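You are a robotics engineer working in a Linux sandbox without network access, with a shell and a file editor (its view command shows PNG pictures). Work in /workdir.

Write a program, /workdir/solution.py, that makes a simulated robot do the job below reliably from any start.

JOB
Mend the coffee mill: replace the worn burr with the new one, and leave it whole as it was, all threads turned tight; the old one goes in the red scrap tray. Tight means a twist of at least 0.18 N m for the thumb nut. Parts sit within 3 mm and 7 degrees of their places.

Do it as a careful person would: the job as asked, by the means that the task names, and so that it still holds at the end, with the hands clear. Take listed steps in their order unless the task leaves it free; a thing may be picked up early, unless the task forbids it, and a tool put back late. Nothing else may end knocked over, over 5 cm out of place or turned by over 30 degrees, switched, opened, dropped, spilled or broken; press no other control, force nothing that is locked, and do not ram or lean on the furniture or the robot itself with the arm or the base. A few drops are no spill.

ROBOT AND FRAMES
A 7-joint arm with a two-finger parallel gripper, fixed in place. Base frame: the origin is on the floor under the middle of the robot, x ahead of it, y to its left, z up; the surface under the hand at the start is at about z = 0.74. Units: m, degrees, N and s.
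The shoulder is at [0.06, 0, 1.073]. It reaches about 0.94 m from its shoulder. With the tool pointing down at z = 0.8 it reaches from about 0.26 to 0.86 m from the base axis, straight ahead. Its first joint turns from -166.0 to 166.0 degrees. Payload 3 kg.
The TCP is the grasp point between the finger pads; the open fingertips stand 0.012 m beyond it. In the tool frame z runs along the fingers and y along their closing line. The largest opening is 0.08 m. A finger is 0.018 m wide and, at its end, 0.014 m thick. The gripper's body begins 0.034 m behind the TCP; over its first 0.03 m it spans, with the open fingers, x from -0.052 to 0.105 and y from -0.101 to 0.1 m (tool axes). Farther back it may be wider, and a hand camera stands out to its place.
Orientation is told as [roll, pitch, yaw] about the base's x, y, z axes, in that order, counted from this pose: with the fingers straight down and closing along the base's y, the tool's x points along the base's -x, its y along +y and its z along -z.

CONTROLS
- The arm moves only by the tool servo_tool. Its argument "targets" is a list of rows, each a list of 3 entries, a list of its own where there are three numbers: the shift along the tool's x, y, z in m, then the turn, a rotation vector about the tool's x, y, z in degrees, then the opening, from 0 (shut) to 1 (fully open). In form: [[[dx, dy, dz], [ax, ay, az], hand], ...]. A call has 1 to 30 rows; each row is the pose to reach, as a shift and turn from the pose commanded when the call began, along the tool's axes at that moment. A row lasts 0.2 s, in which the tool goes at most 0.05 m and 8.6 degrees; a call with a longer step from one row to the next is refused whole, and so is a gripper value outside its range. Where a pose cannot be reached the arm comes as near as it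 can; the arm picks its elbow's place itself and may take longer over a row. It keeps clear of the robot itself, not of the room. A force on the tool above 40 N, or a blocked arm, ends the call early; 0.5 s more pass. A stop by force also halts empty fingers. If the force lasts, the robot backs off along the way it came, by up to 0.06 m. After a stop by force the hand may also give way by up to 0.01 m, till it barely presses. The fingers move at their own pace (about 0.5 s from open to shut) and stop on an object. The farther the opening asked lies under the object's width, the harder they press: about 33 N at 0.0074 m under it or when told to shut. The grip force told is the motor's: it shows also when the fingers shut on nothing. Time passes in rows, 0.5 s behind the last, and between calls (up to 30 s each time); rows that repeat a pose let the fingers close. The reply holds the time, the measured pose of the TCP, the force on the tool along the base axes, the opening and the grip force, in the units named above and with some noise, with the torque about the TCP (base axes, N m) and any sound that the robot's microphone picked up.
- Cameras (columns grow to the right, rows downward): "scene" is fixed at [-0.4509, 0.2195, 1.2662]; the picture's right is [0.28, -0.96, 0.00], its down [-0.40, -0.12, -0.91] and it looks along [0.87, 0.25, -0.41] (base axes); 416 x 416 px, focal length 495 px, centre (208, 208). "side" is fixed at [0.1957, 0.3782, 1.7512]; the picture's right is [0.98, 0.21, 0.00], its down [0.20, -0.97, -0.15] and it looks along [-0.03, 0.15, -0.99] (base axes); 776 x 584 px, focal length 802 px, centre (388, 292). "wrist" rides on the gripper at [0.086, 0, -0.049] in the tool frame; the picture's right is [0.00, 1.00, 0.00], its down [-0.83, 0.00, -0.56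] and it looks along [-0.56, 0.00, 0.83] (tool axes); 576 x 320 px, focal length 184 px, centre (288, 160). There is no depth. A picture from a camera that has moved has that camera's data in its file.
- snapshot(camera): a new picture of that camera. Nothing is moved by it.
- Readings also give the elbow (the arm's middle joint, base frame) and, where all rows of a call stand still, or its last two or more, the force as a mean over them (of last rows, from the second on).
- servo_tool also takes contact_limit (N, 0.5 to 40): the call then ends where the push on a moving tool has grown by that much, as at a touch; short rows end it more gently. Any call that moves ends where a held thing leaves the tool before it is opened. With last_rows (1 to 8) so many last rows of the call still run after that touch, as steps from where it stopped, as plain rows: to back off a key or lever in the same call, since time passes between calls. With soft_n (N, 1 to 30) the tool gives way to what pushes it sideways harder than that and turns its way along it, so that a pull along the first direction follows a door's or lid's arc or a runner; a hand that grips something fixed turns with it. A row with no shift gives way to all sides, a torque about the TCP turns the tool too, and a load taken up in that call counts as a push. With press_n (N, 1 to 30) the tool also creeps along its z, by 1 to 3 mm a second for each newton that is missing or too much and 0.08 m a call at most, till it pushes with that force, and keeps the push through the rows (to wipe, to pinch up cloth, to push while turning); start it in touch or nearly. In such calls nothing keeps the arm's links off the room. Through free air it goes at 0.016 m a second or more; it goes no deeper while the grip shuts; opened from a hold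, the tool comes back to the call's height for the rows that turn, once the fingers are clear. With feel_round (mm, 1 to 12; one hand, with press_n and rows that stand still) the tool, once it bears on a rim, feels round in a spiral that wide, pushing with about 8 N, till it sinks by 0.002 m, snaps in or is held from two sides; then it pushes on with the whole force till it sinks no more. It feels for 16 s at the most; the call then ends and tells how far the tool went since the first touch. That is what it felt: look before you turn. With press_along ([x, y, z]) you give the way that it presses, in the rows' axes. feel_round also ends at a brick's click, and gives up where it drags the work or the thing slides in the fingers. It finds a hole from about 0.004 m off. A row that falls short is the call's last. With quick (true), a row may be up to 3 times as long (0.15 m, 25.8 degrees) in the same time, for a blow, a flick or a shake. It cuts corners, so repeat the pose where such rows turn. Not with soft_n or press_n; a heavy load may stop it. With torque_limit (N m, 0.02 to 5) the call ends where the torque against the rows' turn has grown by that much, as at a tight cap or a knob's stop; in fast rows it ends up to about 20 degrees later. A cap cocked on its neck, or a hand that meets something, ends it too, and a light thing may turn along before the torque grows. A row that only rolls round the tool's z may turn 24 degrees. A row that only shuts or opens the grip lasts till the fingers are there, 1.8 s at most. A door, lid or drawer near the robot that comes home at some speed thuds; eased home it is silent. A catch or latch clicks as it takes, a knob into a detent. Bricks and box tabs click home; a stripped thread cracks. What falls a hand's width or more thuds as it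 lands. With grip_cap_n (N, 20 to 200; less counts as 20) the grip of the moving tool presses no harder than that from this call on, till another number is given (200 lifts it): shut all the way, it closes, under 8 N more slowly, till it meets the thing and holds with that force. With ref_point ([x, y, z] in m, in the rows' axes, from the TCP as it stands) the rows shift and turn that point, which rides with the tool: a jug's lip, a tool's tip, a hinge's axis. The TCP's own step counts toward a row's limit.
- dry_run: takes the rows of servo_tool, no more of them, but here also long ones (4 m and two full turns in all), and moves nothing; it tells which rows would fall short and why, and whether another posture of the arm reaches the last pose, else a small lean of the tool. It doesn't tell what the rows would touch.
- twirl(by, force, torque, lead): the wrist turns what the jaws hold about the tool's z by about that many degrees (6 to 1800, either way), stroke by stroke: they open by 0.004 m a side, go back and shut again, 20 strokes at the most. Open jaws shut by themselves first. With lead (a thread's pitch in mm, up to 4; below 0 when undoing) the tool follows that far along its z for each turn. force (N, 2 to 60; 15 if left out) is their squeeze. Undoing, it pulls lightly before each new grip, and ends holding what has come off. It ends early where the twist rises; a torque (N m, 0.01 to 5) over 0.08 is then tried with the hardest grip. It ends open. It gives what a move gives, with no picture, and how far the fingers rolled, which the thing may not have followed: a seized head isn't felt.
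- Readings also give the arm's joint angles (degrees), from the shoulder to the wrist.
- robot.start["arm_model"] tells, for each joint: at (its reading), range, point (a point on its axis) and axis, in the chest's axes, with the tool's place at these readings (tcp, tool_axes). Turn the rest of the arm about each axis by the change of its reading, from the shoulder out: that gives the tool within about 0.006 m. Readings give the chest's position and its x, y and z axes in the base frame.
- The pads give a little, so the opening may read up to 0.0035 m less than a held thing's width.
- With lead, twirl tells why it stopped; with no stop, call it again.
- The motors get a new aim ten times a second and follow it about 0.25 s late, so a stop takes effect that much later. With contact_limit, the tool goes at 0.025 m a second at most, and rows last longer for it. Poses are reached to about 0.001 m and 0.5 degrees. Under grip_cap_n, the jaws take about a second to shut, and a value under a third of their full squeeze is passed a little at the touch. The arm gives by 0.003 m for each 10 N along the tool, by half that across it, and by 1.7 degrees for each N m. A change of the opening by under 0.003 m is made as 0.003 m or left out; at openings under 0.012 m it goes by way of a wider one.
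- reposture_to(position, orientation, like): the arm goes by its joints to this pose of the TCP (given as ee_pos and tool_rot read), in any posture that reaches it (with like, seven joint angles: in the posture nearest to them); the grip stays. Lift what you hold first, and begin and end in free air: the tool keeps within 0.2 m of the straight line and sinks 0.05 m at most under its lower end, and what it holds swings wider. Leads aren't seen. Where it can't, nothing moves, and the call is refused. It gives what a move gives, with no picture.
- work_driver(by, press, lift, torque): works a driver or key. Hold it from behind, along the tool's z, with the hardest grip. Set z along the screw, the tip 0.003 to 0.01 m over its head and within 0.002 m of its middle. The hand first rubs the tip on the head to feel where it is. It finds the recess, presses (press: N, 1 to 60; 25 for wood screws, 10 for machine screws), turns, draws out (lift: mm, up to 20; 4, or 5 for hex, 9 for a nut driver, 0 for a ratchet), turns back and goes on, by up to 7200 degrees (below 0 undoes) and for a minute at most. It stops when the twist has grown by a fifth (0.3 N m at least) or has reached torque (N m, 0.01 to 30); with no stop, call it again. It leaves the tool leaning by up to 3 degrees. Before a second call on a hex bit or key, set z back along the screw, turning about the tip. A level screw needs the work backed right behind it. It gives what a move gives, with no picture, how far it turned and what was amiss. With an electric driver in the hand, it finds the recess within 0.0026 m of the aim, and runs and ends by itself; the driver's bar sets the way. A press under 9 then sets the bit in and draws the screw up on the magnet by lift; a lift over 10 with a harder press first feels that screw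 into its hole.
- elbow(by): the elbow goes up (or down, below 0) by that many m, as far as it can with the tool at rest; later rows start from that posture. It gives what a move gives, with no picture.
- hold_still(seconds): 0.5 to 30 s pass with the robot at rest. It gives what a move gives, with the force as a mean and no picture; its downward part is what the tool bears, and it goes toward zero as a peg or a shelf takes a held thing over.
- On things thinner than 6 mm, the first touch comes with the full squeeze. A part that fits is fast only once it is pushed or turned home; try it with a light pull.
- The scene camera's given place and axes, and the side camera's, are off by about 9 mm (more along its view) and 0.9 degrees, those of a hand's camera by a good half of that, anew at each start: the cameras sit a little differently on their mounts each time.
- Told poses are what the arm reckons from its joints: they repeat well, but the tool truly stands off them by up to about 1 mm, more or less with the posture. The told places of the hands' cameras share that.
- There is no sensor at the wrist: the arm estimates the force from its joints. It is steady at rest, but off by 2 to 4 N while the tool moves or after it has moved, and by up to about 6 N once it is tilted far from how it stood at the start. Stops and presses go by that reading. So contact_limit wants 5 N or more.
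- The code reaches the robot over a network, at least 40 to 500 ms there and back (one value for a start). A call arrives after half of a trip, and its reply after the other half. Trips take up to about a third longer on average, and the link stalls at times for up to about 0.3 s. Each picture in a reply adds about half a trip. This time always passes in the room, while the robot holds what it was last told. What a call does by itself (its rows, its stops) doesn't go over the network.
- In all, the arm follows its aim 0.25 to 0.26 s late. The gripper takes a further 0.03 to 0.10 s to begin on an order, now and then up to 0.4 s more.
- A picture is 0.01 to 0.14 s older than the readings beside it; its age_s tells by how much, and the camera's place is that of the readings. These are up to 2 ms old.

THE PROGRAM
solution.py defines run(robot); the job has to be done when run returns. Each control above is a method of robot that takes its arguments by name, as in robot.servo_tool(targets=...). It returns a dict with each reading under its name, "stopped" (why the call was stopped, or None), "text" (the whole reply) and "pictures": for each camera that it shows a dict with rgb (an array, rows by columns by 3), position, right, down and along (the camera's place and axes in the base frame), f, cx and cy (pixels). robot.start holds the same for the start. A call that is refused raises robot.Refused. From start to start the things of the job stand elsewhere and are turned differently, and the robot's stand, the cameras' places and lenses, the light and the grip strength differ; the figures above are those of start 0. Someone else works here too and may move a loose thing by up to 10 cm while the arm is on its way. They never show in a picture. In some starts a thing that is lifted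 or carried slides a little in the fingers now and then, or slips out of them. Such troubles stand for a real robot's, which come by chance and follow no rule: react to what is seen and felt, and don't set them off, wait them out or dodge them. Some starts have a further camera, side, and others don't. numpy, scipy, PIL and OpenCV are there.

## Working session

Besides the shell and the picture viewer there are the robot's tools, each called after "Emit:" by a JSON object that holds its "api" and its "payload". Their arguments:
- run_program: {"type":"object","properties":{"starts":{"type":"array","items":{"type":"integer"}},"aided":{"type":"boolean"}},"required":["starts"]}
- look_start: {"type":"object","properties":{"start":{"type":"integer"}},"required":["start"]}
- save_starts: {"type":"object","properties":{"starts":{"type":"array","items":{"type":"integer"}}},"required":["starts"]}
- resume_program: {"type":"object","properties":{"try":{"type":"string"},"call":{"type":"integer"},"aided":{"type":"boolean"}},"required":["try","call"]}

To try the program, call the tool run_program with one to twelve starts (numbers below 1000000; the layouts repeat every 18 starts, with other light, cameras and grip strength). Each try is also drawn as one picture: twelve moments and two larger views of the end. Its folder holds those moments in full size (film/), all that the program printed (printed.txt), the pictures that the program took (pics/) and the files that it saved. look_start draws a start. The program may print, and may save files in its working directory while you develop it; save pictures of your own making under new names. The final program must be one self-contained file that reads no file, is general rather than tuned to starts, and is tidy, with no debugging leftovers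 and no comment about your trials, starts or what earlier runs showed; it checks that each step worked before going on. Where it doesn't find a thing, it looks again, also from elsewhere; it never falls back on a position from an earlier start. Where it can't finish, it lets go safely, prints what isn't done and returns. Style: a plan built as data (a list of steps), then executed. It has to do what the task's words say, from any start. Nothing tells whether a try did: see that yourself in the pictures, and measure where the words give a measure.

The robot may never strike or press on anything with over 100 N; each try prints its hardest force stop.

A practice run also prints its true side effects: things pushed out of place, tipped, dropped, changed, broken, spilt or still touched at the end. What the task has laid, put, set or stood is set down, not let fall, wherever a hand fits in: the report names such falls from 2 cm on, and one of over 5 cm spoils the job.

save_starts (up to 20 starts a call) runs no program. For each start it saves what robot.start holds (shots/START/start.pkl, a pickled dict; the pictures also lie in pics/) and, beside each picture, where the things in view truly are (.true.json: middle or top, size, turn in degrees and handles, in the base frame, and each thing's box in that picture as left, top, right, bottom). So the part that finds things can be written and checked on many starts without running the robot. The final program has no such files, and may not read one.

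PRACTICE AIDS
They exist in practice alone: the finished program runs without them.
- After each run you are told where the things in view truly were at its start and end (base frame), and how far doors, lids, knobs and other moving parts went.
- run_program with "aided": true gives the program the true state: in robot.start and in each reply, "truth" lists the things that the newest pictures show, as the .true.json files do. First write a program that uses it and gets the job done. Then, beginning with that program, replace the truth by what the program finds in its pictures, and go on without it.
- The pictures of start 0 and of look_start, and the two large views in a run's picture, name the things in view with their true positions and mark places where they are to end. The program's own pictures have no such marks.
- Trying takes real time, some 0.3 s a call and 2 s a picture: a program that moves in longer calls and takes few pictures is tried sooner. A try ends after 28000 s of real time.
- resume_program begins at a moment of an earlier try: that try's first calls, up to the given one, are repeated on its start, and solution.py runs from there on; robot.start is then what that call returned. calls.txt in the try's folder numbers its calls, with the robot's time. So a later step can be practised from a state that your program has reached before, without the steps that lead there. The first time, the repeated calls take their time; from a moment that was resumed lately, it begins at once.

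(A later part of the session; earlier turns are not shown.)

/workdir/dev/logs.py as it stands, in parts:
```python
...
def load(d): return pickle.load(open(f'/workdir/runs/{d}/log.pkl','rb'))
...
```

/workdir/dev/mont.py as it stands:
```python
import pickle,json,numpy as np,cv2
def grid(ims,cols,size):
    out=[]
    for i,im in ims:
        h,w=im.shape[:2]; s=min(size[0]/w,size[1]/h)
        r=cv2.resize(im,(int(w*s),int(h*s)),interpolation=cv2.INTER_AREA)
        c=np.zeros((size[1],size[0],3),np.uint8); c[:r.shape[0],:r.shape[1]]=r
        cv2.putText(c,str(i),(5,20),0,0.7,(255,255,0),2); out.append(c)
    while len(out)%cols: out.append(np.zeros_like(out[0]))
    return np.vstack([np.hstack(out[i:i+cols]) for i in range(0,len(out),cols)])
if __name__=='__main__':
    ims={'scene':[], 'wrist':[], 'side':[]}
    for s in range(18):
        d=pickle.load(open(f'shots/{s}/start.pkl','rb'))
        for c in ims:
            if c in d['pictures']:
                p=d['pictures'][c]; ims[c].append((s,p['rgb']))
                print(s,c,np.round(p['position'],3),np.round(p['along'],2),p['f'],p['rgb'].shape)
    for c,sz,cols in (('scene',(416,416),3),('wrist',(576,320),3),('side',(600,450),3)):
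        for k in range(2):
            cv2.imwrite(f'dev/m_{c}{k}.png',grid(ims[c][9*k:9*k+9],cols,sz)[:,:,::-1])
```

View /workdir/dev/z.png

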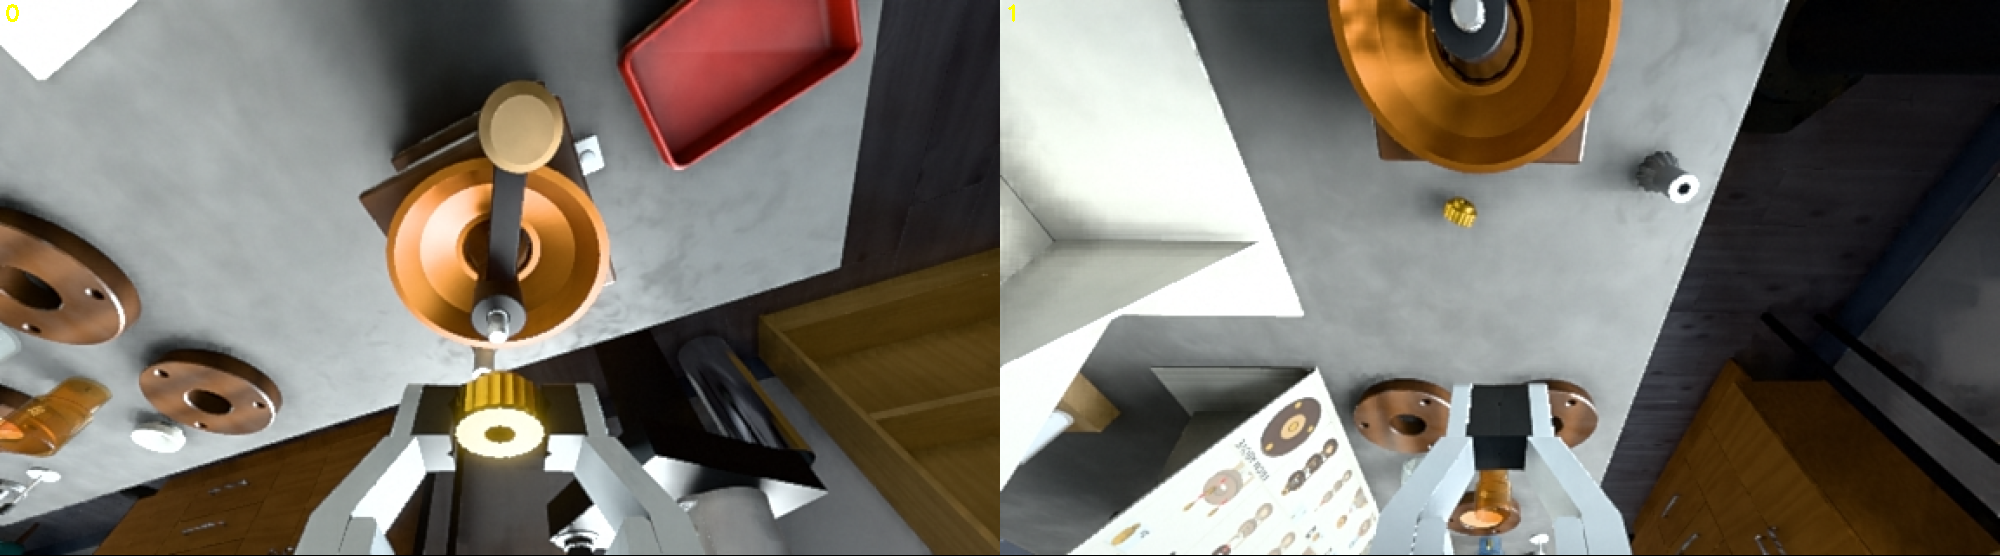

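```bash
cd /workdir; cat > dev/t14.py <<'E'
from logs import *
for run in sys.argv[1:]:
    log=load(run); print('\n',run); last=None
    for i,(name,k,r) in enumerate(log):
        st=k.get('stack',[])
        if ('tighten' in st or 'run_down' in st) and 'turn_nut' in st:
            T={x['name']:x for x in r['truth']}
            print(f"[{i} hand {r['tool_rot'][2]:.0f} T {r['ft_torque'][2]:.2f} nut {T['thumb nut']['yaw']:.0f} cr {T['mill crank']['yaw']:.0f} b {T['new burr']['yaw']:.0f} g{r['gripper_force']:.0f}]",end=' ')
E
python3 dev/t14.py 011_start3 011_start16; cat runs/008_start7/printed.txt | cut -c1-170 | head -60
```

```text
 011_start3
[207 hand -101 T -0.12 nut 19 cr -74 b 122 g17] [213 hand -101 T -0.07 nut -177 cr -74 b 122 g18] [219 hand -101 T -0.02 nut -18 cr -74 b 122 g17] [225 hand -101 T -0.08 nut 143 cr -74 b 122 g17] [231 hand -101 T 0.03 nut -56 cr -74 b 122 g17] [237 hand -101 T -0.08 nut 104 cr -74 b 122 g17] [243 hand -102 T -0.13 nut -88 cr -74 b 122 g17] [249 hand -101 T -0.08 nut 71 cr -74 b 122 g16] [255 hand -101 T -0.09 nut -128 cr -74 b 122 g17] [261 hand -101 T -0.09 nut 33 cr -74 b 122 g17] [267 hand -101 T -0.16 nut -153 cr -74 b 122 g16] [273 hand -101 T -0.05 nut -166 cr -75 b 122 g19] [285 hand 91 T -0.04 nut -166 cr -75 b 122 g45] [286 hand 88 T 0.06 nut -167 cr -75 b 122 g45] [287 hand 84 T 0.42 nut -170 cr -75 b 122 g46] [293 hand 80 T 0.26 nut -173 cr -75 b 122 g46] [299 hand 76 T 0.35 nut -175 cr -75 b 122 g44] [305 hand 72 T 0.46 nut -176 cr -76 b 122 g45] [311 hand 68 T 0.37 nut -176 cr -76 b 121 g45] [317 hand 64 T 0.20 nut -177 cr -76 b 121 g45] [318 hand 60 T 0.03 nut -177 cr -76 b 121 g45] [319 hand 55 T 0.12 nut -177 cr -76 b 121 g45] [320 hand 51 T 0.08 nut -177 cr -76 b 121 g44] [321 hand 48 T 0.26 nut -177 cr -76 b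 121 g45] [327 hand 44 T 0.43 nut -177 cr -76 b 121 g45] [333 hand 40 T 0.24 nut -178 cr -76 b 121 g45] [339 hand 36 T 0.38 nut -179 cr -77 b 121 g45] [345 hand 32 T 0.35 nut -179 cr -77 b 121 g45] [351 hand 27 T 0.16 nut -179 cr -77 b 121 g45] [352 hand 23 T 0.25 nut -179 cr -77 b 121 g46] [358 hand 19 T 0.06 nut -179 cr -77 b 121 g46] [359 hand 16 T 0.09 nut -179 cr -77 b 121 g45] [360 hand 12 T 0.52 nut -179 cr -77 b 121 g45] [366 hand 8 T 0.25 nut 180 cr -77 b 121 g45] [372 hand 4 T 0.07 nut 180 cr -77 b 121 g44] [373 hand -1 T 0.05 nut 179 cr -77 b 121 g45] [374 hand -5 T -0.02 nut 179 cr -77 b 121 g45] [375 hand -9 T -0.09 nut 179 cr -77 b 121 g45] [376 hand -13 T 0.07 nut 179 cr -77 b 121 g45] [377 hand -16 T 0.32 nut 179 cr -77 b 121 g45] [383 hand -20 T 0.51 nut 179 cr -77 b 121 g45] [389 hand -24 T 0.30 nut 178 cr -78 b 121 g45] [395 hand -28 T 0.38 nut 178 cr -78 b 121 g45] [401 hand -32 T -0.16 nut 178 cr -78 b 121 g45] [402 hand -37 T 0.12 nut 178 cr -78 b 121 g45] [403 hand -41 T -0.04 nut 178 cr -78 b 121 g45] [404 hand -45 T -0.05 nut 178 cr -78 b 121 g45] [405 hand -48 T 0.33 nut 178 cr -78 b 121 g45] [411 hand -52 T 0.23 nut 177 cr -78 b 121 g45] [417 hand -56 T 0.20 nut 177 cr -78 b 121 g45] [418 hand -60 T 0.22 nut 176 cr -78 b 121 g45] [424 hand -64 T 0.03 nut 176 cr -78 b 120 g45] [425 hand -69 T 0.13 nut 176 cr -78 b 120 g45] [426 hand -73 T -0.01 nut 176 cr -78 b 120 g45] [427 hand -77 T -0.09 nut 176 cr -78 b 120 g45] [428 hand -80 T 0.41 nut 176 cr -79 b 120 g45] [434 hand -84 T 0.35 nut 176 cr -79 b 120 g45] [440 hand -88 T 0.49 nut 175 cr -79 b 120 g45] [446 hand -92 T 0.28 nut 175 cr -79 b 120 g45] [452 hand -96 T 0.22 nut 175 cr -79 b 120 g45] [458 hand -101 T 0.07 nut 175 cr -79 b 120 g45] [470 hand 92 T 0.12 nut 175 cr -79 b 120 g45] [476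 hand 88 T 0.22 nut 175 cr -79 b 120 g45] [482 hand 84 T 0.16 nut 174 cr -79 b 120 g45] [488 hand 80 T 0.04 nut 174 cr -79 b 120 g46] [489 hand 75 T -0.13 nut 174 cr -79 b 120 g45] [490 hand 71 T 0.17 nut 174 cr -79 b 120 g45] [496 hand 68 T 0.46 nut 174 cr -79 b 120 g45] 
 011_start16
[206 hand 3 T -0.03 nut -12 cr 16 b 11 g20] [212 hand 3 T -0.16 nut 139 cr 16 b 11 g20] [218 hand 3 T -0.13 nut -62 cr 16 b 11 g21] [224 hand 3 T -0.10 nut 107 cr 16 b 11 g20] [230 hand 3 T -0.08 nut -100 cr 16 b 11 g20] [236 hand 3 T -0.16 nut 50 cr 16 b 11 g19] [242 hand 3 T -0.04 nut -156 cr 16 b 11 g19] [248 hand 3 T -0.18 nut 8 cr 16 b 11 g21] [254 hand 3 T -0.06 nut 168 cr 16 b 11 g17] [260 hand 3 T -0.01 nut -40 cr 16 b 11 g20] [266 hand 3 T -0.10 nut 156 cr 16 b 11 g20] [272 hand 3 T -0.16 nut 153 cr 16 b 11 g19] [278 hand 3 T -0.10 nut 151 cr 16 b 11 g18] [284 hand 3 T -0.03 nut 150 cr 16 b 11 g20] [290 hand 3 T 0.00 nut 148 cr 16 b 11 g17] [296 hand 3 T -0.06 nut 148 cr 16 b 11 g20] [302 hand 3 T -0.05 nut 148 cr 15 b 11 g20] [314 hand -165 T -0.01 nut 148 cr 15 b 11 g44] [315 hand -168 T 0.12 nut 148 cr 15 b 11 g43] [316 hand -172 T 0.18 nut 147 cr 15 b 11 g43] [317 hand -176 T 0.06 nut 146 cr 15 b 11 g43] [318 hand 180 T 0.10 nut 146 cr 15 b 11 g43] [319 hand 176 T 0.06 nut 146 cr 15 b 11 g43] [320 hand 172 T 0.09 nut 146 cr 15 b 11 g44] [321 hand 167 T -0.25 nut 146 cr 15 b 11 g43] [322 hand 163 T -0.28 nut 146 cr 15 b 11 g43] [323 hand 160 T 0.18 nut 146 cr 15 b 11 g43] [324 hand 156 T 0.33 nut 145 cr 15 b 11 g43] [330 hand 152 T 0.23 nut 144 cr 15 b 11 g44] [336 hand 148 T 0.22 nut 144 cr 14 b 11 g43] [342 hand 144 T 0.17 nut 144 cr 14 b 11 g43] [343 hand 140 T 0.01 nut 144 cr 14 b 11 g43] [344 hand 135 T 0.10 nut 144 cr 14 b 11 g43] [345 hand 131 T 0.15 nut 144 cr 14 b 11 g44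] [346 hand 128 T 0.33 nut 144 cr 14 b 11 g43] [352 hand 124 T 0.35 nut 143 cr 14 b 11 g43] [358 hand 120 T 0.19 nut 143 cr 14 b 11 g43] [359 hand 116 T 0.13 nut 142 cr 14 b 10 g43] [360 hand 112 T 0.11 nut 142 cr 14 b 10 g43] [361 hand 107 T 0.09 nut 142 cr 14 b 10 g43] [362 hand 104 T -0.15 nut 142 cr 14 b 10 g43] [363 hand 99 T -0.12 nut 142 cr 14 b 10 g44] [364 hand 96 T 0.32 nut 142 cr 14 b 10 g43] [370 hand 92 T 0.34 nut 142 cr 14 b 10 g42] [376 hand 88 T 0.25 nut 141 cr 13 b 10 g43] [382 hand 84 T 0.16 nut 141 cr 13 b 10 g43] [383 hand 80 T 0.17 nut 141 cr 13 b 10 g43] [384 hand 76 T -0.03 nut 141 cr 13 b 10 g43] [385 hand 71 T -0.19 nut 141 cr 13 b 10 g43] [386 hand 67 T 0.12 nut 141 cr 13 b 10 g43] [387 hand 64 T 0.46 nut 140 cr 13 b 10 g43] # servo_tool 469.1 [0.1205, 0.5799, 0.8975] [-0.2, -0.3, 150.2] F [-0.3, -2.5, 0.1] T [0.26, -0.08, -0.08] w 0.0387 0.0 None
# servo_tool 470.1 [0.1195, 0.5803, 0.8966] [0.1, 0.2, 153.3] F [1.4, -1.5, 0.2] T [0.21, 0.14, -0.02] w 0.0387 0.1 None
# servo_tool 471.2 [0.1195, 0.5804, 0.8968] [0.1, 0.2, 151.0] F [0.2, -0.9, 1.1] T [0.14, 0.07, 0.03] w 0.0387 0.1 None
# servo_tool 472.4 [0.1196, 0.5804, 0.8968] [0.1, 0.2, 149.2] F [0.9, -1.2, 2.5] T [0.13, 0.07, 0.04] w 0.0387 0.0 None
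# servo_tool 473.5 [0.1197, 0.5803, 0.8967] [0.1, 0.2, 147.3] F [0.5, 0.0, 0.3] T [0.0, -0.03, 0.01] w 0.0387 0.0 None
# servo_tool 475.3 [0.1197, 0.5803, 0.8966] [0.1, 0.1, 147.0] F [-0.7, -0.6, 0.3] T [-0.02, -0.13, 0.08] w 0.0247 40.2 None
# servo_tool 476.4 [0.1197, 0.5803, 0.8966] [0.1, 0.1, 143.4] F [1.0, 0.2, -0.7] T [-0.05, 0.08, 0.07] w 0.0247 39.6 None
# servo_tool 477.6 [0.1197, 0.5803, 0.8966] [0.1, 0.1, 139.1] F [0.9, -0.5, 0.3] T [0.08, 0.03, 0.1] w 0.0247 40.1 None
   T thumb nut [0.12, 0.58, 0.89] -174.0 0 [0.883, 0.898]
# servo_tool 478.9 [0.1197, 0.5803, 0.8966] [0.1, 0.1, 135.4] F [0.4, -0.7, 0.4] T [0.14, 0.09, 0.18] w 0.0247 40.2 None
# servo_tool 480.0 [0.1198, 0.5804, 0.8966] [0.1, 0.1, 131.5] F [-0.7, -1.8, 2.5] T [0.14, -0.23, 0.15] w 0.0247 40.1 None
   T thumb nut [0.12, 0.58, 0.89] 179.0 0 [0.883, 0.898]
# servo_tool 481.3 [0.1198, 0.5804, 0.8966] [0.1, 0.0, 127.5] F [0.5, -1.5, 0.3] T [0.08, -0.05, 0.23] w 0.0247 39.9 None
# servo_tool 482.4 [0.1198, 0.5804, 0.8966] [0.0, 0.2, 123.6] F [-1.0, -1.9, 2.0] T [0.11, -0.18, 0.3] w 0.0247 40.1 None
   T thumb nut [0.12, 0.58, 0.89] 171.0 0 [0.883, 0.898]
# servo_tool 483.6 [0.1198, 0.5804, 0.8965] [0.0, 0.2, 119.6] F [-0.7, 2.0, -1.5] T [-0.16, -0.27, 0.28] w 0.0247 39.7 None
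# servo_tool 484.8 [0.1198, 0.5805, 0.8965] [0.0, 0.2, 115.6] F [0.2, -2.1, -0.9] T [0.29, -0.13, 0.39] w 0.0248 40.5 None
   T thumb nut [0.12, 0.58, 0.89] 166.0 0 [0.883, 0.898]
# servo_tool 486.1 [0.1197, 0.5807, 0.8965] [0.0, 0.2, 111.5] F [1.1, -1.0, 0.8] T [0.22, -0.01, 0.32] w 0.0251 40.0 None
# servo_tool 487.2 [0.1199, 0.5803, 0.8965] [0.0, 0.1, 107.6] F [0.2, -0.3, 0.0] T [0.05, 0.05, 0.37] w 0.0252 40.0 None
   T thumb nut [0.12, 0.58, 0.89] 165.0 0 [0.883, 0.898]
# servo_tool 488.4 [0.1199, 0.5804, 0.8965] [0.0, 0.2, 103.5] F [0.8, -0.6, 0.1] T [0.15, 0.01, 0.47] w 0.0252 40.3 None
# servo_tool 489.6 [0.1199, 0.5804, 0.8965] [0.0, 0.1, 99.2] F [-0.6, -0.6, 1.7] T [0.1, -0.09, 0.11] w 0.0251 40.1 None
   T thumb nut [0.12, 0.58, 0.89] 165.0 0 [0.883, 0.898]
# servo_tool 490.8 [0.1199, 0.5803, 0.8964] [0.0, 0.2, 94.8] F [-1.0, -1.0, 1.0] T [0.05, -0.06, -0.12] w 0.0248 39.7 None
# servo_tool 492.0 [0.1199, 0.5804, 0.8964] [0.0, 0.2, 91.3] F [1.0, 0.1, 0.5] T [0.0, 0.01, 0.11] w 0.0247 40.1 None
   T thumb nut [0.12, 0.58, 0.89] 165.0 0 [0.883, 0.898]
# servo_tool 493.2 [0.12, 0.5805, 0.8964] [0.0, 0.2, 87.8] F [-0.2, 0.2, 1.3] T [-0.11, 0.09, 0.43] w 0.0247 40.2 None
# servo_tool 494.4 [0.12, 0.5803, 0.8965] [0.0, 0.2, 83.5] F [-0.7, -0.6, 0.6] T [0.14, 0.08, 0.4] w 0.025 40.3 None
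   T thumb nut [0.12, 0.58, 0.89] 164.0 0 [0.883, 0.898]
# servo_tool 495.6 [0.12, 0.5803, 0.8965] [0.0, 0.2, 79.5] F [-0.3, -1.3, 0.2] T [0.17, -0.06, 0.34] w 0.0251 39.6 None
# servo_tool 496.8 [0.12, 0.5803, 0.8965] [0.0, 0.2, 75.2] F [0.1, -0.2, -0.8] T [0.07, 0.1, 0.31] w 0.0252 40.4 None
   T thumb nut [0.12, 0.58, 0.89] 164.0 0 [0.883, 0.898]
# servo_tool 498.1 [0.12, 0.5803, 0.8965] [0.0, 0.1, 71.4] F [-0.2, -1.5, -0.7] T [0.17, -0.04, 0.11] w 0.0252 39.9 None
# servo_tool 499.2 [0.12, 0.5803, 0.8964] [0.0, 0.1, 67.2] F [0.9, -0.3, 1.1] T [0.1, 0.16, 0.11] w 0.025 40.2 None
   T thumb nut [0.12, 0.58, 0.89] 164.0 0 [0.883, 0.898]
# servo_tool 500.4 [0.1203, 0.5804, 0.8965] [0.0, 0.1, 63.1] F [-0.6, -0.1, 0.0] T [-0.01, -0.21, 0.12] w 0.0248 40.4 None
# servo_tool 501.6 [0.1203, 0.5805, 0.8965] [-0.1, 0.2, 59.4] F [4.6, -3.4, 0.1] T [0.27, 0.28, 0.13] w 0.0247 39.7 None
   T thumb nut [0.12, 0.58, 0.89] 164.0 0 [0.883, 0.898]
# hold_still 502.8 [0.1203, 0.5805, 0.8965] [-0.1, 0.2, 59.4] F [4.6, -3.7, 0.2] T [0.23, 0.18, 0.12] w 0.0247 40.3 None
# hold_still 503.8 [0.1203, 0.5805, 0.8965] [-0.2, 0.2, 59.3] F [5.1, -3.8, 0.9] T [0.09, 0.25, 0.0] w 0.0247 40.1 None
# hold_still 504.9 [0.1203, 0.5805, 0.8965] [-0.2, 0.2, 59.3] F [5.0, -4.1, 1.0] T [0.07, 0.1, 0.09] w 0.0247 40.6 None
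# servo_tool 507.0 [0.1203, 0.5805, 0.8965] [-0.2, 0.2, 59.3] F [1.0, -1.9, 0.8] T [0.19, 0.06, 0.03] w 0.0396 0.1 None
# servo_tool 508.2 [0.1196, 0.5805, 0.8968] [-0.2, 0.2, 55.2] F [-1.5, -3.6, 0.7] T [0.36, -0.24, -0.08] w 0.0396 0.1 None
# servo_tool 509.3 [0.1199, 0.5804, 0.8966] [-0.2, 0.2, 51.1] F [1.0, -1.2, -0.9] T [0.09, 0.1, 0.05] w 0.0396 0.1 None
# servo_tool 510.5 [0.1197, 0.5805, 0.8966] [-0.2, 0.2, 46.9] F [-0.4, -1.1, -0.9] T [0.1, -0.08, 0.03] w 0.0396 0.0 None
   T thumb nut [0.12, 0.58, 0.89] 164.0 0 [0.883, 0.898]
   T mill crank [0.15, 0.562, 0.882] -31.0 0 [0.867, 0.898]
   T new burr [0.12, 0.58, 0.844] 83.0 0 [0.822, 0.867]
```

```bash
cd /workdir && ls -la . src dev runs | head -120 && wc -l src/*.py && cat src/a_head.py src/b_arm.py
```

```text
.:
total 92
drwxr-xr-x  8 agent agent  4096 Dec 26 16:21 .
drwxr-xr-x 22 root  root   4096 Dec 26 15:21 ..
drwxr-xr-x  2 agent agent  4096 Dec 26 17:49 dev
drwxr-xr-x  2 agent agent  4096 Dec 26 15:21 pics
drwxr-xr-x 29 agent agent  4096 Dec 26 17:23 runs
drwxr-xr-x 20 agent agent  4096 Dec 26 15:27 shots
-rw-r--r--  1 agent agent 58012 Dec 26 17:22 solution.py
drwxr-xr-x  2 agent agent  4096 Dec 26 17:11 src
drwxr-xr-x  3 agent agent  4096 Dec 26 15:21 start0

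dev:
total 18044
drwxr-xr-x 2 agent agent    4096 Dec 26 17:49 .
drwxr-xr-x 8 agent agent    4096 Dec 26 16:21 ..
-rw-r--r-- 1 agent agent    1292 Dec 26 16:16 armvis.py
-rw-r--r-- 1 agent agent    2112 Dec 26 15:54 base.py
-rw-r--r-- 1 agent agent   18362 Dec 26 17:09 cal.pkl
-rw-r--r-- 1 agent agent     440 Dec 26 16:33 cal7.pkl
-rw-r--r-- 1 agent agent    1690 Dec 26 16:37 logs.py
-rw-r--r-- 1 agent agent 2667483 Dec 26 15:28 m_scene0.png
-rw-r--r-- 1 agent agent 2569407 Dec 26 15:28 m_scene1.png
-rw-r--r-- 1 agent agent 3343013 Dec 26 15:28 m_side0.png
-rw-r--r-- 1 agent agent 3373425 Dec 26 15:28 m_side1.png
-rw-r--r-- 1 agent agent 2620875 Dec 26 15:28 m_wrist0.png
-rw-r--r-- 1 agent agent 2524161 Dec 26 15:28 m_wrist1.png
-rw-r--r-- 1 agent agent    1082 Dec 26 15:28 mont.py
-rw-r--r-- 1 agent agent    1626 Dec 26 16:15 ortho.py
-rw-r--r-- 1 agent agent     816 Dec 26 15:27 overview.py
-rw-r--r-- 1 agent agent    1029 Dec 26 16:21 rec.py
-rw-r--r-- 1 agent agent     736 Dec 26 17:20 replay.py
-rw-r--r-- 1 agent agent     524 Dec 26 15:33 show.py
-rw-r--r-- 1 agent agent    1216 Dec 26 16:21 survey.py
-rw-r--r-- 1 agent agent     645 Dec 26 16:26 t1.py
-rw-r--r-- 1 agent agent     737 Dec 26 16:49 t10.py
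-rw-r--r-- 1 agent agent     759 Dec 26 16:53 t11.py
-rw-r--r-- 1 agent agent     638 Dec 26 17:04 t12.py
-rw-r--r-- 1 agent agent     679 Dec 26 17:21 t13.py
-rw-r--r-- 1 agent agent     487 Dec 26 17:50 t14.py
-rw-r--r-- 1 agent agent     383 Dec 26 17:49 t15.py
-rw-r--r-- 1 agent agent    1725 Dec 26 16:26 t2.py
-rw-r--r-- 1 agent agent    1455 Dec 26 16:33 t3.py
-rw-r--r-- 1 agent agent    1084 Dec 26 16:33 t4.py
-rw-r--r-- 1 agent agent     381 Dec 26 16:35 t5.py
-rw-r--r-- 1 agent agent    1643 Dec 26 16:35 t6.py
-rw-r--r-- 1 agent agent     527 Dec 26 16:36 t7.py
-rw-r--r-- 1 agent agent     975 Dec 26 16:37 t8.py
-rw-r--r-- 1 agent agent    1856 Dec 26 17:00 t9.py
-rw-r--r-- 1 agent agent    1097 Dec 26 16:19 tri.py
-rw-r--r-- 1 agent agent     269 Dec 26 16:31 v1.py
-rw-r--r-- 1 agent agent     265 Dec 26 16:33 v2.py
-rw-r--r-- 1 agent agent 1208436 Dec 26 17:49 z.png
-rw-r--r-- 1 agent agent     931 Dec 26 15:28 zoom0.py

runs:
total 116
drwxr-xr-x 29 agent agent 4096 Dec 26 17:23 .
drwxr-xr-x  8 agent agent 4096 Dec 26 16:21 ..
drwxr-xr-x  4 agent agent 4096 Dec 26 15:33 002_start7
drwxr-xr-x  4 agent agent 4096 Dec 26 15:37 003_start7
drwxr-xr-x  4 agent agent 4096 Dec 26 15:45 004_start7
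drwxr-xr-x  4 agent agent 4096 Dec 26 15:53 005_start7
drwxr-xr-x  4 agent agent 4096 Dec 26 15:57 006_start7
drwxr-xr-x  4 agent agent 4096 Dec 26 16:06 007_start7
drwxr-xr-x  4 agent agent 4096 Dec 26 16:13 008_start7
drwxr-xr-x  4 agent agent 4096 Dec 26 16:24 009_start0
drwxr-xr-x  4 agent agent 4096 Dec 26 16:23 009_start1
drwxr-xr-x  4 agent agent 4096 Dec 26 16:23 009_start10
drwxr-xr-x  4 agent agent 4096 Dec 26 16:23 009_start11
drwxr-xr-x  4 agent agent 4096 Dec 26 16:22 009_start12
drwxr-xr-x  4 agent agent 4096 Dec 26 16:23 009_start2
drwxr-xr-x  4 agent agent 4096 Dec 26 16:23 009_start3
drwxr-xr-x  4 agent agent 4096 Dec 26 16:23 009_start4
drwxr-xr-x  4 agent agent 4096 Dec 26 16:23 009_start5
drwxr-xr-x  4 agent agent 4096 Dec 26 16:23 009_start6
drwxr-xr-x  4 agent agent 4096 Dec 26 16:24 009_start8
drwxr-xr-x  4 agent agent 4096 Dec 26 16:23 009_start9
drwxr-xr-x  4 agent agent 4096 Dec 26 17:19 010_start10
drwxr-xr-x  4 agent agent 4096 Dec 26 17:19 010_start12
drwxr-xr-x  4 agent agent 4096 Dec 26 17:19 010_start3
drwxr-xr-x  4 agent agent 4096 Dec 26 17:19 010_start7
drwxr-xr-x  4 agent agent 4096 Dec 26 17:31 011_start10
drwxr-xr-x  4 agent agent 4096 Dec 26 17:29 011_start14
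drwxr-xr-x  4 agent agent 4096 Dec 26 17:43 011_start16
drwxr-xr-x  4 agent agent 4096 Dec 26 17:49 011_start3

src:
total 80
drwxr-xr-x 2 agent agent  4096 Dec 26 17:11 .
drwxr-xr-x 8 agent agent  4096 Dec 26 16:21 ..
-rw-r--r-- 1 agent agent  2589 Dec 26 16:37 a_head.py
-rw-r--r-- 1 agent agent  8093 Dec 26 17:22 b_arm.py
-rw-r--r-- 1 agent agent  5734 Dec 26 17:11 c_shapes.py
-rw-r--r-- 1 agent agent  2951 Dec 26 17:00 c_things.py
-rw-r--r-- 1 agent agent 12524 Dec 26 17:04 d_vision.py
-rw-r--r-- 1 agent agent  4580 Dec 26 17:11 e_bench.py
-rw-r--r-- 1 agent agent 20512 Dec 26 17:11 f_job.py
  101 src/a_head.py
  176 src/b_arm.py
  121 src/c_shapes.py
   60 src/c_things.py
  227 src/d_vision.py
   90 src/e_bench.py
  426 src/f_job.py
 1201 total
"""Replace the burr of a hand coffee mill.

The hand camera finds the mill, the tray and the parts by fitting their outlines to its
pictures.  Every grasp is chosen for reach and clearance, and every step of PLAN checks
its own result.  Lengths are in metres, angles in degrees, poses are 4 x 4 matrices.
"""
from dataclasses import dataclass, replace

import cv2
import numpy as np
from scipy.spatial.transform import Rotation

UP = np.array([0.0, 0.0, 1.0])


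class Failed(Exception):
    """A step cannot be finished."""


class Slipped(Exception):
    """The held part has left the fingers."""


# ---------------------------------------------------------------------------- geometry

def pose(position=(0, 0, 0), turn=(0, 0, 0)):
    """The pose with this position and this rotation vector."""
    result = np.eye(4)
    result[:3, :3] = cv2.Rodrigues(np.radians(np.asarray(turn, float)))[0]
    result[:3, 3] = position
    return result


def upright(position, yaw=0.0):
    return pose(position, (0, 0, yaw))


FINGERS_DOWN = pose(turn=(0, 180, 0))


def tool_pose(position, yaw, lean=0.0):
    """The tool pointing down; a positive lean about its closing line lifts the camera."""
    return upright(position, yaw) @ FINGERS_DOWN @ pose(turn=(0, lean, 0))


def raised(frame, by):
    return pose(UP * by) @ frame


def at_height(frame, z):
    return raised(frame, z - frame[2, 3])


def inverse(frame):
    return np.linalg.inv(frame)


def apply(frame, points):
    return np.asarray(points) @ frame[:3, :3].T + frame[:3, 3]


def turn_of(frame):
    return Rotation.from_matrix(frame[:3, :3]).as_rotvec(degrees=True)


def bearing(vector):
    return np.degrees(np.arctan2(vector[1], vector[0]))


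def heading(angle):
    """Level unit vectors at these bearings."""
    angle = np.radians(angle)
    return np.stack([np.cos(angle), np.sin(angle), np.zeros_like(angle)], -1)


def wrap(angle):
    return (angle + 180.0) % 360.0 - 180.0


def tilt_of(frame):
    return np.degrees(np.arccos(np.clip(frame[2, 2], -1, 1)))


def apart(a, b):
    """The level distance between two poses."""
    return np.linalg.norm(a[:2, 3] - b[:2, 3])


def grid(*ranges):
    """All combinations of the given values, one to a row."""
    return np.stack(np.meshgrid(*ranges, indexing="ij"), -1).reshape(-1, len(ranges))


def box_distance(points, low, high):
    outside = np.maximum(np.subtract(low, points), np.subtract(points, high))
    return np.linalg.norm(np.maximum(outside, 0), axis=-1) + np.minimum(outside.max(-1), 0)


def box_corners(low, high):
    return grid(*zip(low, high))


# ----------------------------------------------------------------------------- the arm

FULL_OPENING = 0.08
FINGERTIP = 0.012
HAND_BOXES = (((-0.031, -0.103, -0.125), (0.031, 0.103, -0.035)),      # body
              ((-0.053, -0.020, -0.075), (-0.030, 0.020, -0.034)),     # block on its back
              ((0.030, -0.020, -0.095), (0.115, 0.020, -0.036)),       # camera
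              ((-0.045, -0.095, -0.165), (0.045, 0.045, -0.105)))      # flange


def finger_boxes(opening):
    half = opening / 2
    boxes = []
    for near, far, thick in ((-0.010, FINGERTIP, 0.016), (-0.036, -0.010, 0.028)):
        boxes.append(((-0.011, half, near), (0.011, half + thick, far)))
        boxes.append(((-0.011, -half - thick, near), (0.011, -half, far)))
    return tuple(boxes)


class Kinematics:
    """The arm's joints, and its links as capsules."""

    def __init__(self, start):
        model = start["arm_model"]
        chest = pose(start["chest position"])
        chest[:3, :3] = np.transpose(start["chest axes"])
        self.zero = np.array(model["at"])
        self.low, self.high = np.transpose(model["range"])
        self.points = apply(chest, model["point"])
        self.axes = np.array(model["axis"]) @ chest[:3, :3].T
        tool = pose(model["tcp"])
        tool[:3, :3] = Rotation.from_matrix(np.transpose(model["tool_axes"])).as_matrix()
        self.tool = chest @ tool
        self.shoulder = self.points[1]
        self.roll_middle = (self.low[6] + self.high[6]) / 2
        elbow, wrist = self.points[3], self.points[5]
        hinge, forearm, side, down = self.axes[3:]
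        head = self.points[6] + down * ((wrist - self.points[6]) @ down)
        self.capsules = ((2, self.shoulder, elbow, 0.075),
                         (3, elbow - 0.05 * hinge, elbow + 0.05 * hinge, 0.07),
                         (3, elbow, wrist - 0.2 * forearm, 0.075),
                         (4, wrist - 0.2 * forearm, wrist + 0.085 * side, 0.058),
                         (5, wrist, head, 0.065),
                         (5, head - 0.04 * down, head + 0.05 * down, 0.052))

    def links(self, joints):
        frames, frame = [], np.eye(4)
        for point, axis, angle in zip(self.points, self.axes, joints - self.zero):
            step = pose(turn=axis * angle)
            step[:3, 3] = point - step[:3, :3] @ point
            frame = frame @ step
            frames.append(frame)
        return np.array(frames)

    def forward(self, joints):
        return self.links(joints)[-1] @ self.tool

    def solve(self, target, seed):
        """Joints that reach the target with the seed's third joint, or None."""
        joints, free = np.array(seed, float), [0, 1, 3, 4, 5, 6]
        for _ in range(30):
            links = self.links(joints)
            tool = links[-1] @ self.tool
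            error = np.r_[target[:3, 3] - tool[:3, 3], 0.3 * np.radians(turn_of(target @ inverse(tool)))]
            if np.linalg.norm(error) < 2e-4:
                inside = np.all(joints > self.low + 8) and np.all(joints < self.high - 8)
                return joints if inside and joints[3] > 42 else None
            axes = np.einsum("nij,nj->ni", links[:, :3, :3], self.axes)
            points = np.einsum("nij,nj->ni", links[:, :3, :3], self.points) + links[:, :3, 3]
            jacobian = np.c_[np.cross(axes, tool[:3, 3] - points), 0.3 * axes][free]
            step = np.degrees(np.linalg.solve(jacobian @ jacobian.T + 1e-4 * np.eye(6), jacobian @ error))
            joints[free] += step * min(1, 25 / np.abs(step).max())
        return None

    def posture(self, target, swing=0.0):
        """Joints for the target with the elbow up and swung sideways by about that much."""
        azimuth = bearing(target[:3, 3] - self.shoulder)
        roll = wrap(azimuth - bearing(target[:3, 1]) + 90 - self.roll_middle) + self.roll_middle
        return self.solve(target, [azimuth - swing / 2, 20, swing, 100, 0, 60, roll])

    def link_clearance(self, joints, cloud):
        links, nearest = self.links(joints), np.inf
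        for link, a, b, radius in self.capsules:
            a, b = apply(links[link], [a, b])
            along = np.clip((cloud - a) @ (b - a) / np.sum((b - a) ** 2), 0, 1)
            nearest = min(nearest, np.linalg.norm(cloud - a - along[:, None] * (b - a), axis=1).min() - radius)
        return nearest


def clearance(tool, boxes, cloud):
    """The least distance from boxes that ride with the tool to the points of a cloud."""
    local = apply(inverse(tool), cloud)
    local = local[np.sum(local ** 2, 1) < 0.25 ** 2]
    return min(box_distance(local, *box).min(initial=0.1) for box in boxes)


class Arm:
    """The robot's controls in terms of poses in the base frame."""

    def __init__(self, robot):
        self.robot = robot
        self.kinematics = Kinematics(robot.start)
        self.reading = robot.start
        self.aim = self.tool
        self.opening = min(self.width, FULL_OPENING)
        self.holding = False

    @property
    def tool(self):
        frame = pose(self.reading["ee_pos"])
        frame[:3, :3] = Rotation.from_euler("xyz", self.reading["tool_rot"], degrees=True).as_matrix()
        return frame @ FINGERS_DOWN

    @property
    def joints(self):
        return np.array(self.reading["joint angles"])

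    @property
    def width(self):
        return self.reading["grip_width"]

    @property
    def force(self):
        return np.array(self.reading.get("mean force", self.reading["ft_force"]))

    def _note(self, reply, aim):
        """Takes in a reply, and tells whether the call ran to its end."""
        self.reading = reply
        astray = np.linalg.norm(aim[:3, 3] - self.tool[:3, 3]) > 0.003
        self.aim = self.tool if reply["stopped"] or astray else aim
        if self.holding and self.width < 0.004:
            self.holding = False
            raise Slipped
        return not reply["stopped"]

    def rows(self, rows, **options):
        """Runs rows of (shift, turn, opening), given in the tool's axes."""
        targets = [[np.asarray(shift, float).tolist(), np.asarray(turn, float).tolist(), opening / FULL_OPENING]
                   for shift, turn, opening in rows]
        self.opening = rows[-1][2]
        return self._note(self.robot.servo_tool(targets=targets, **options), self.aim @ pose(*rows[-1][:2]))

    def line(self, target, step=0.025, **options):
        """Moves straight to the target; False if something stopped the tool on the way."""
        change = inverse(self.aim) @ target
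        shift, turn = change[:3, 3], turn_of(change)
        count = int(np.clip(np.ceil(max(np.linalg.norm(shift) / step, np.linalg.norm(turn) / 7)), 1, 29))
        shares = np.minimum(np.arange(1, count + 2) / count, 1)
        return self.rows([(shift * share, turn * share, self.opening) for share in shares], **options)

    def roll(self, angle, rise=0.0):
        """Turns the upright tool about its axis, anticlockwise as seen from above."""
        count = int(np.ceil(abs(angle) / 20))
        shares = np.minimum(np.arange(1, count + 2) / count, 1)
        return self.rows([(-UP * rise * share, -UP * angle * share, self.opening) for share in shares])

    def twist(self, count):
        """The mean torque about the upright that acts on the tool at rest."""
        torques = [self.reading["ft_torque"][2]]
        while len(torques) < count:
            self._note(self.robot.hold_still(seconds=0.5), self.aim)
            torques.append(self.reading["ft_torque"][2])
        return np.mean(torques)

    def swing(self, target, joints):
        """Goes by the joints to the target, in the given posture."""
        angles = Rotation.from_matrix((target @ FINGERS_DOWN)[:3, :3]).as_euler("xyz", degrees=True)
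        reply = self.robot.reposture_to(position=target[:3, 3].tolist(), orientation=angles.tolist(),
                                        like=joints.tolist())
        return self._note(reply, target)

    def set_fingers(self, opening, **options):
        self.holding = False
        self.rows([((0, 0, 0), (0, 0, 0), opening)] * 2, **options)
```

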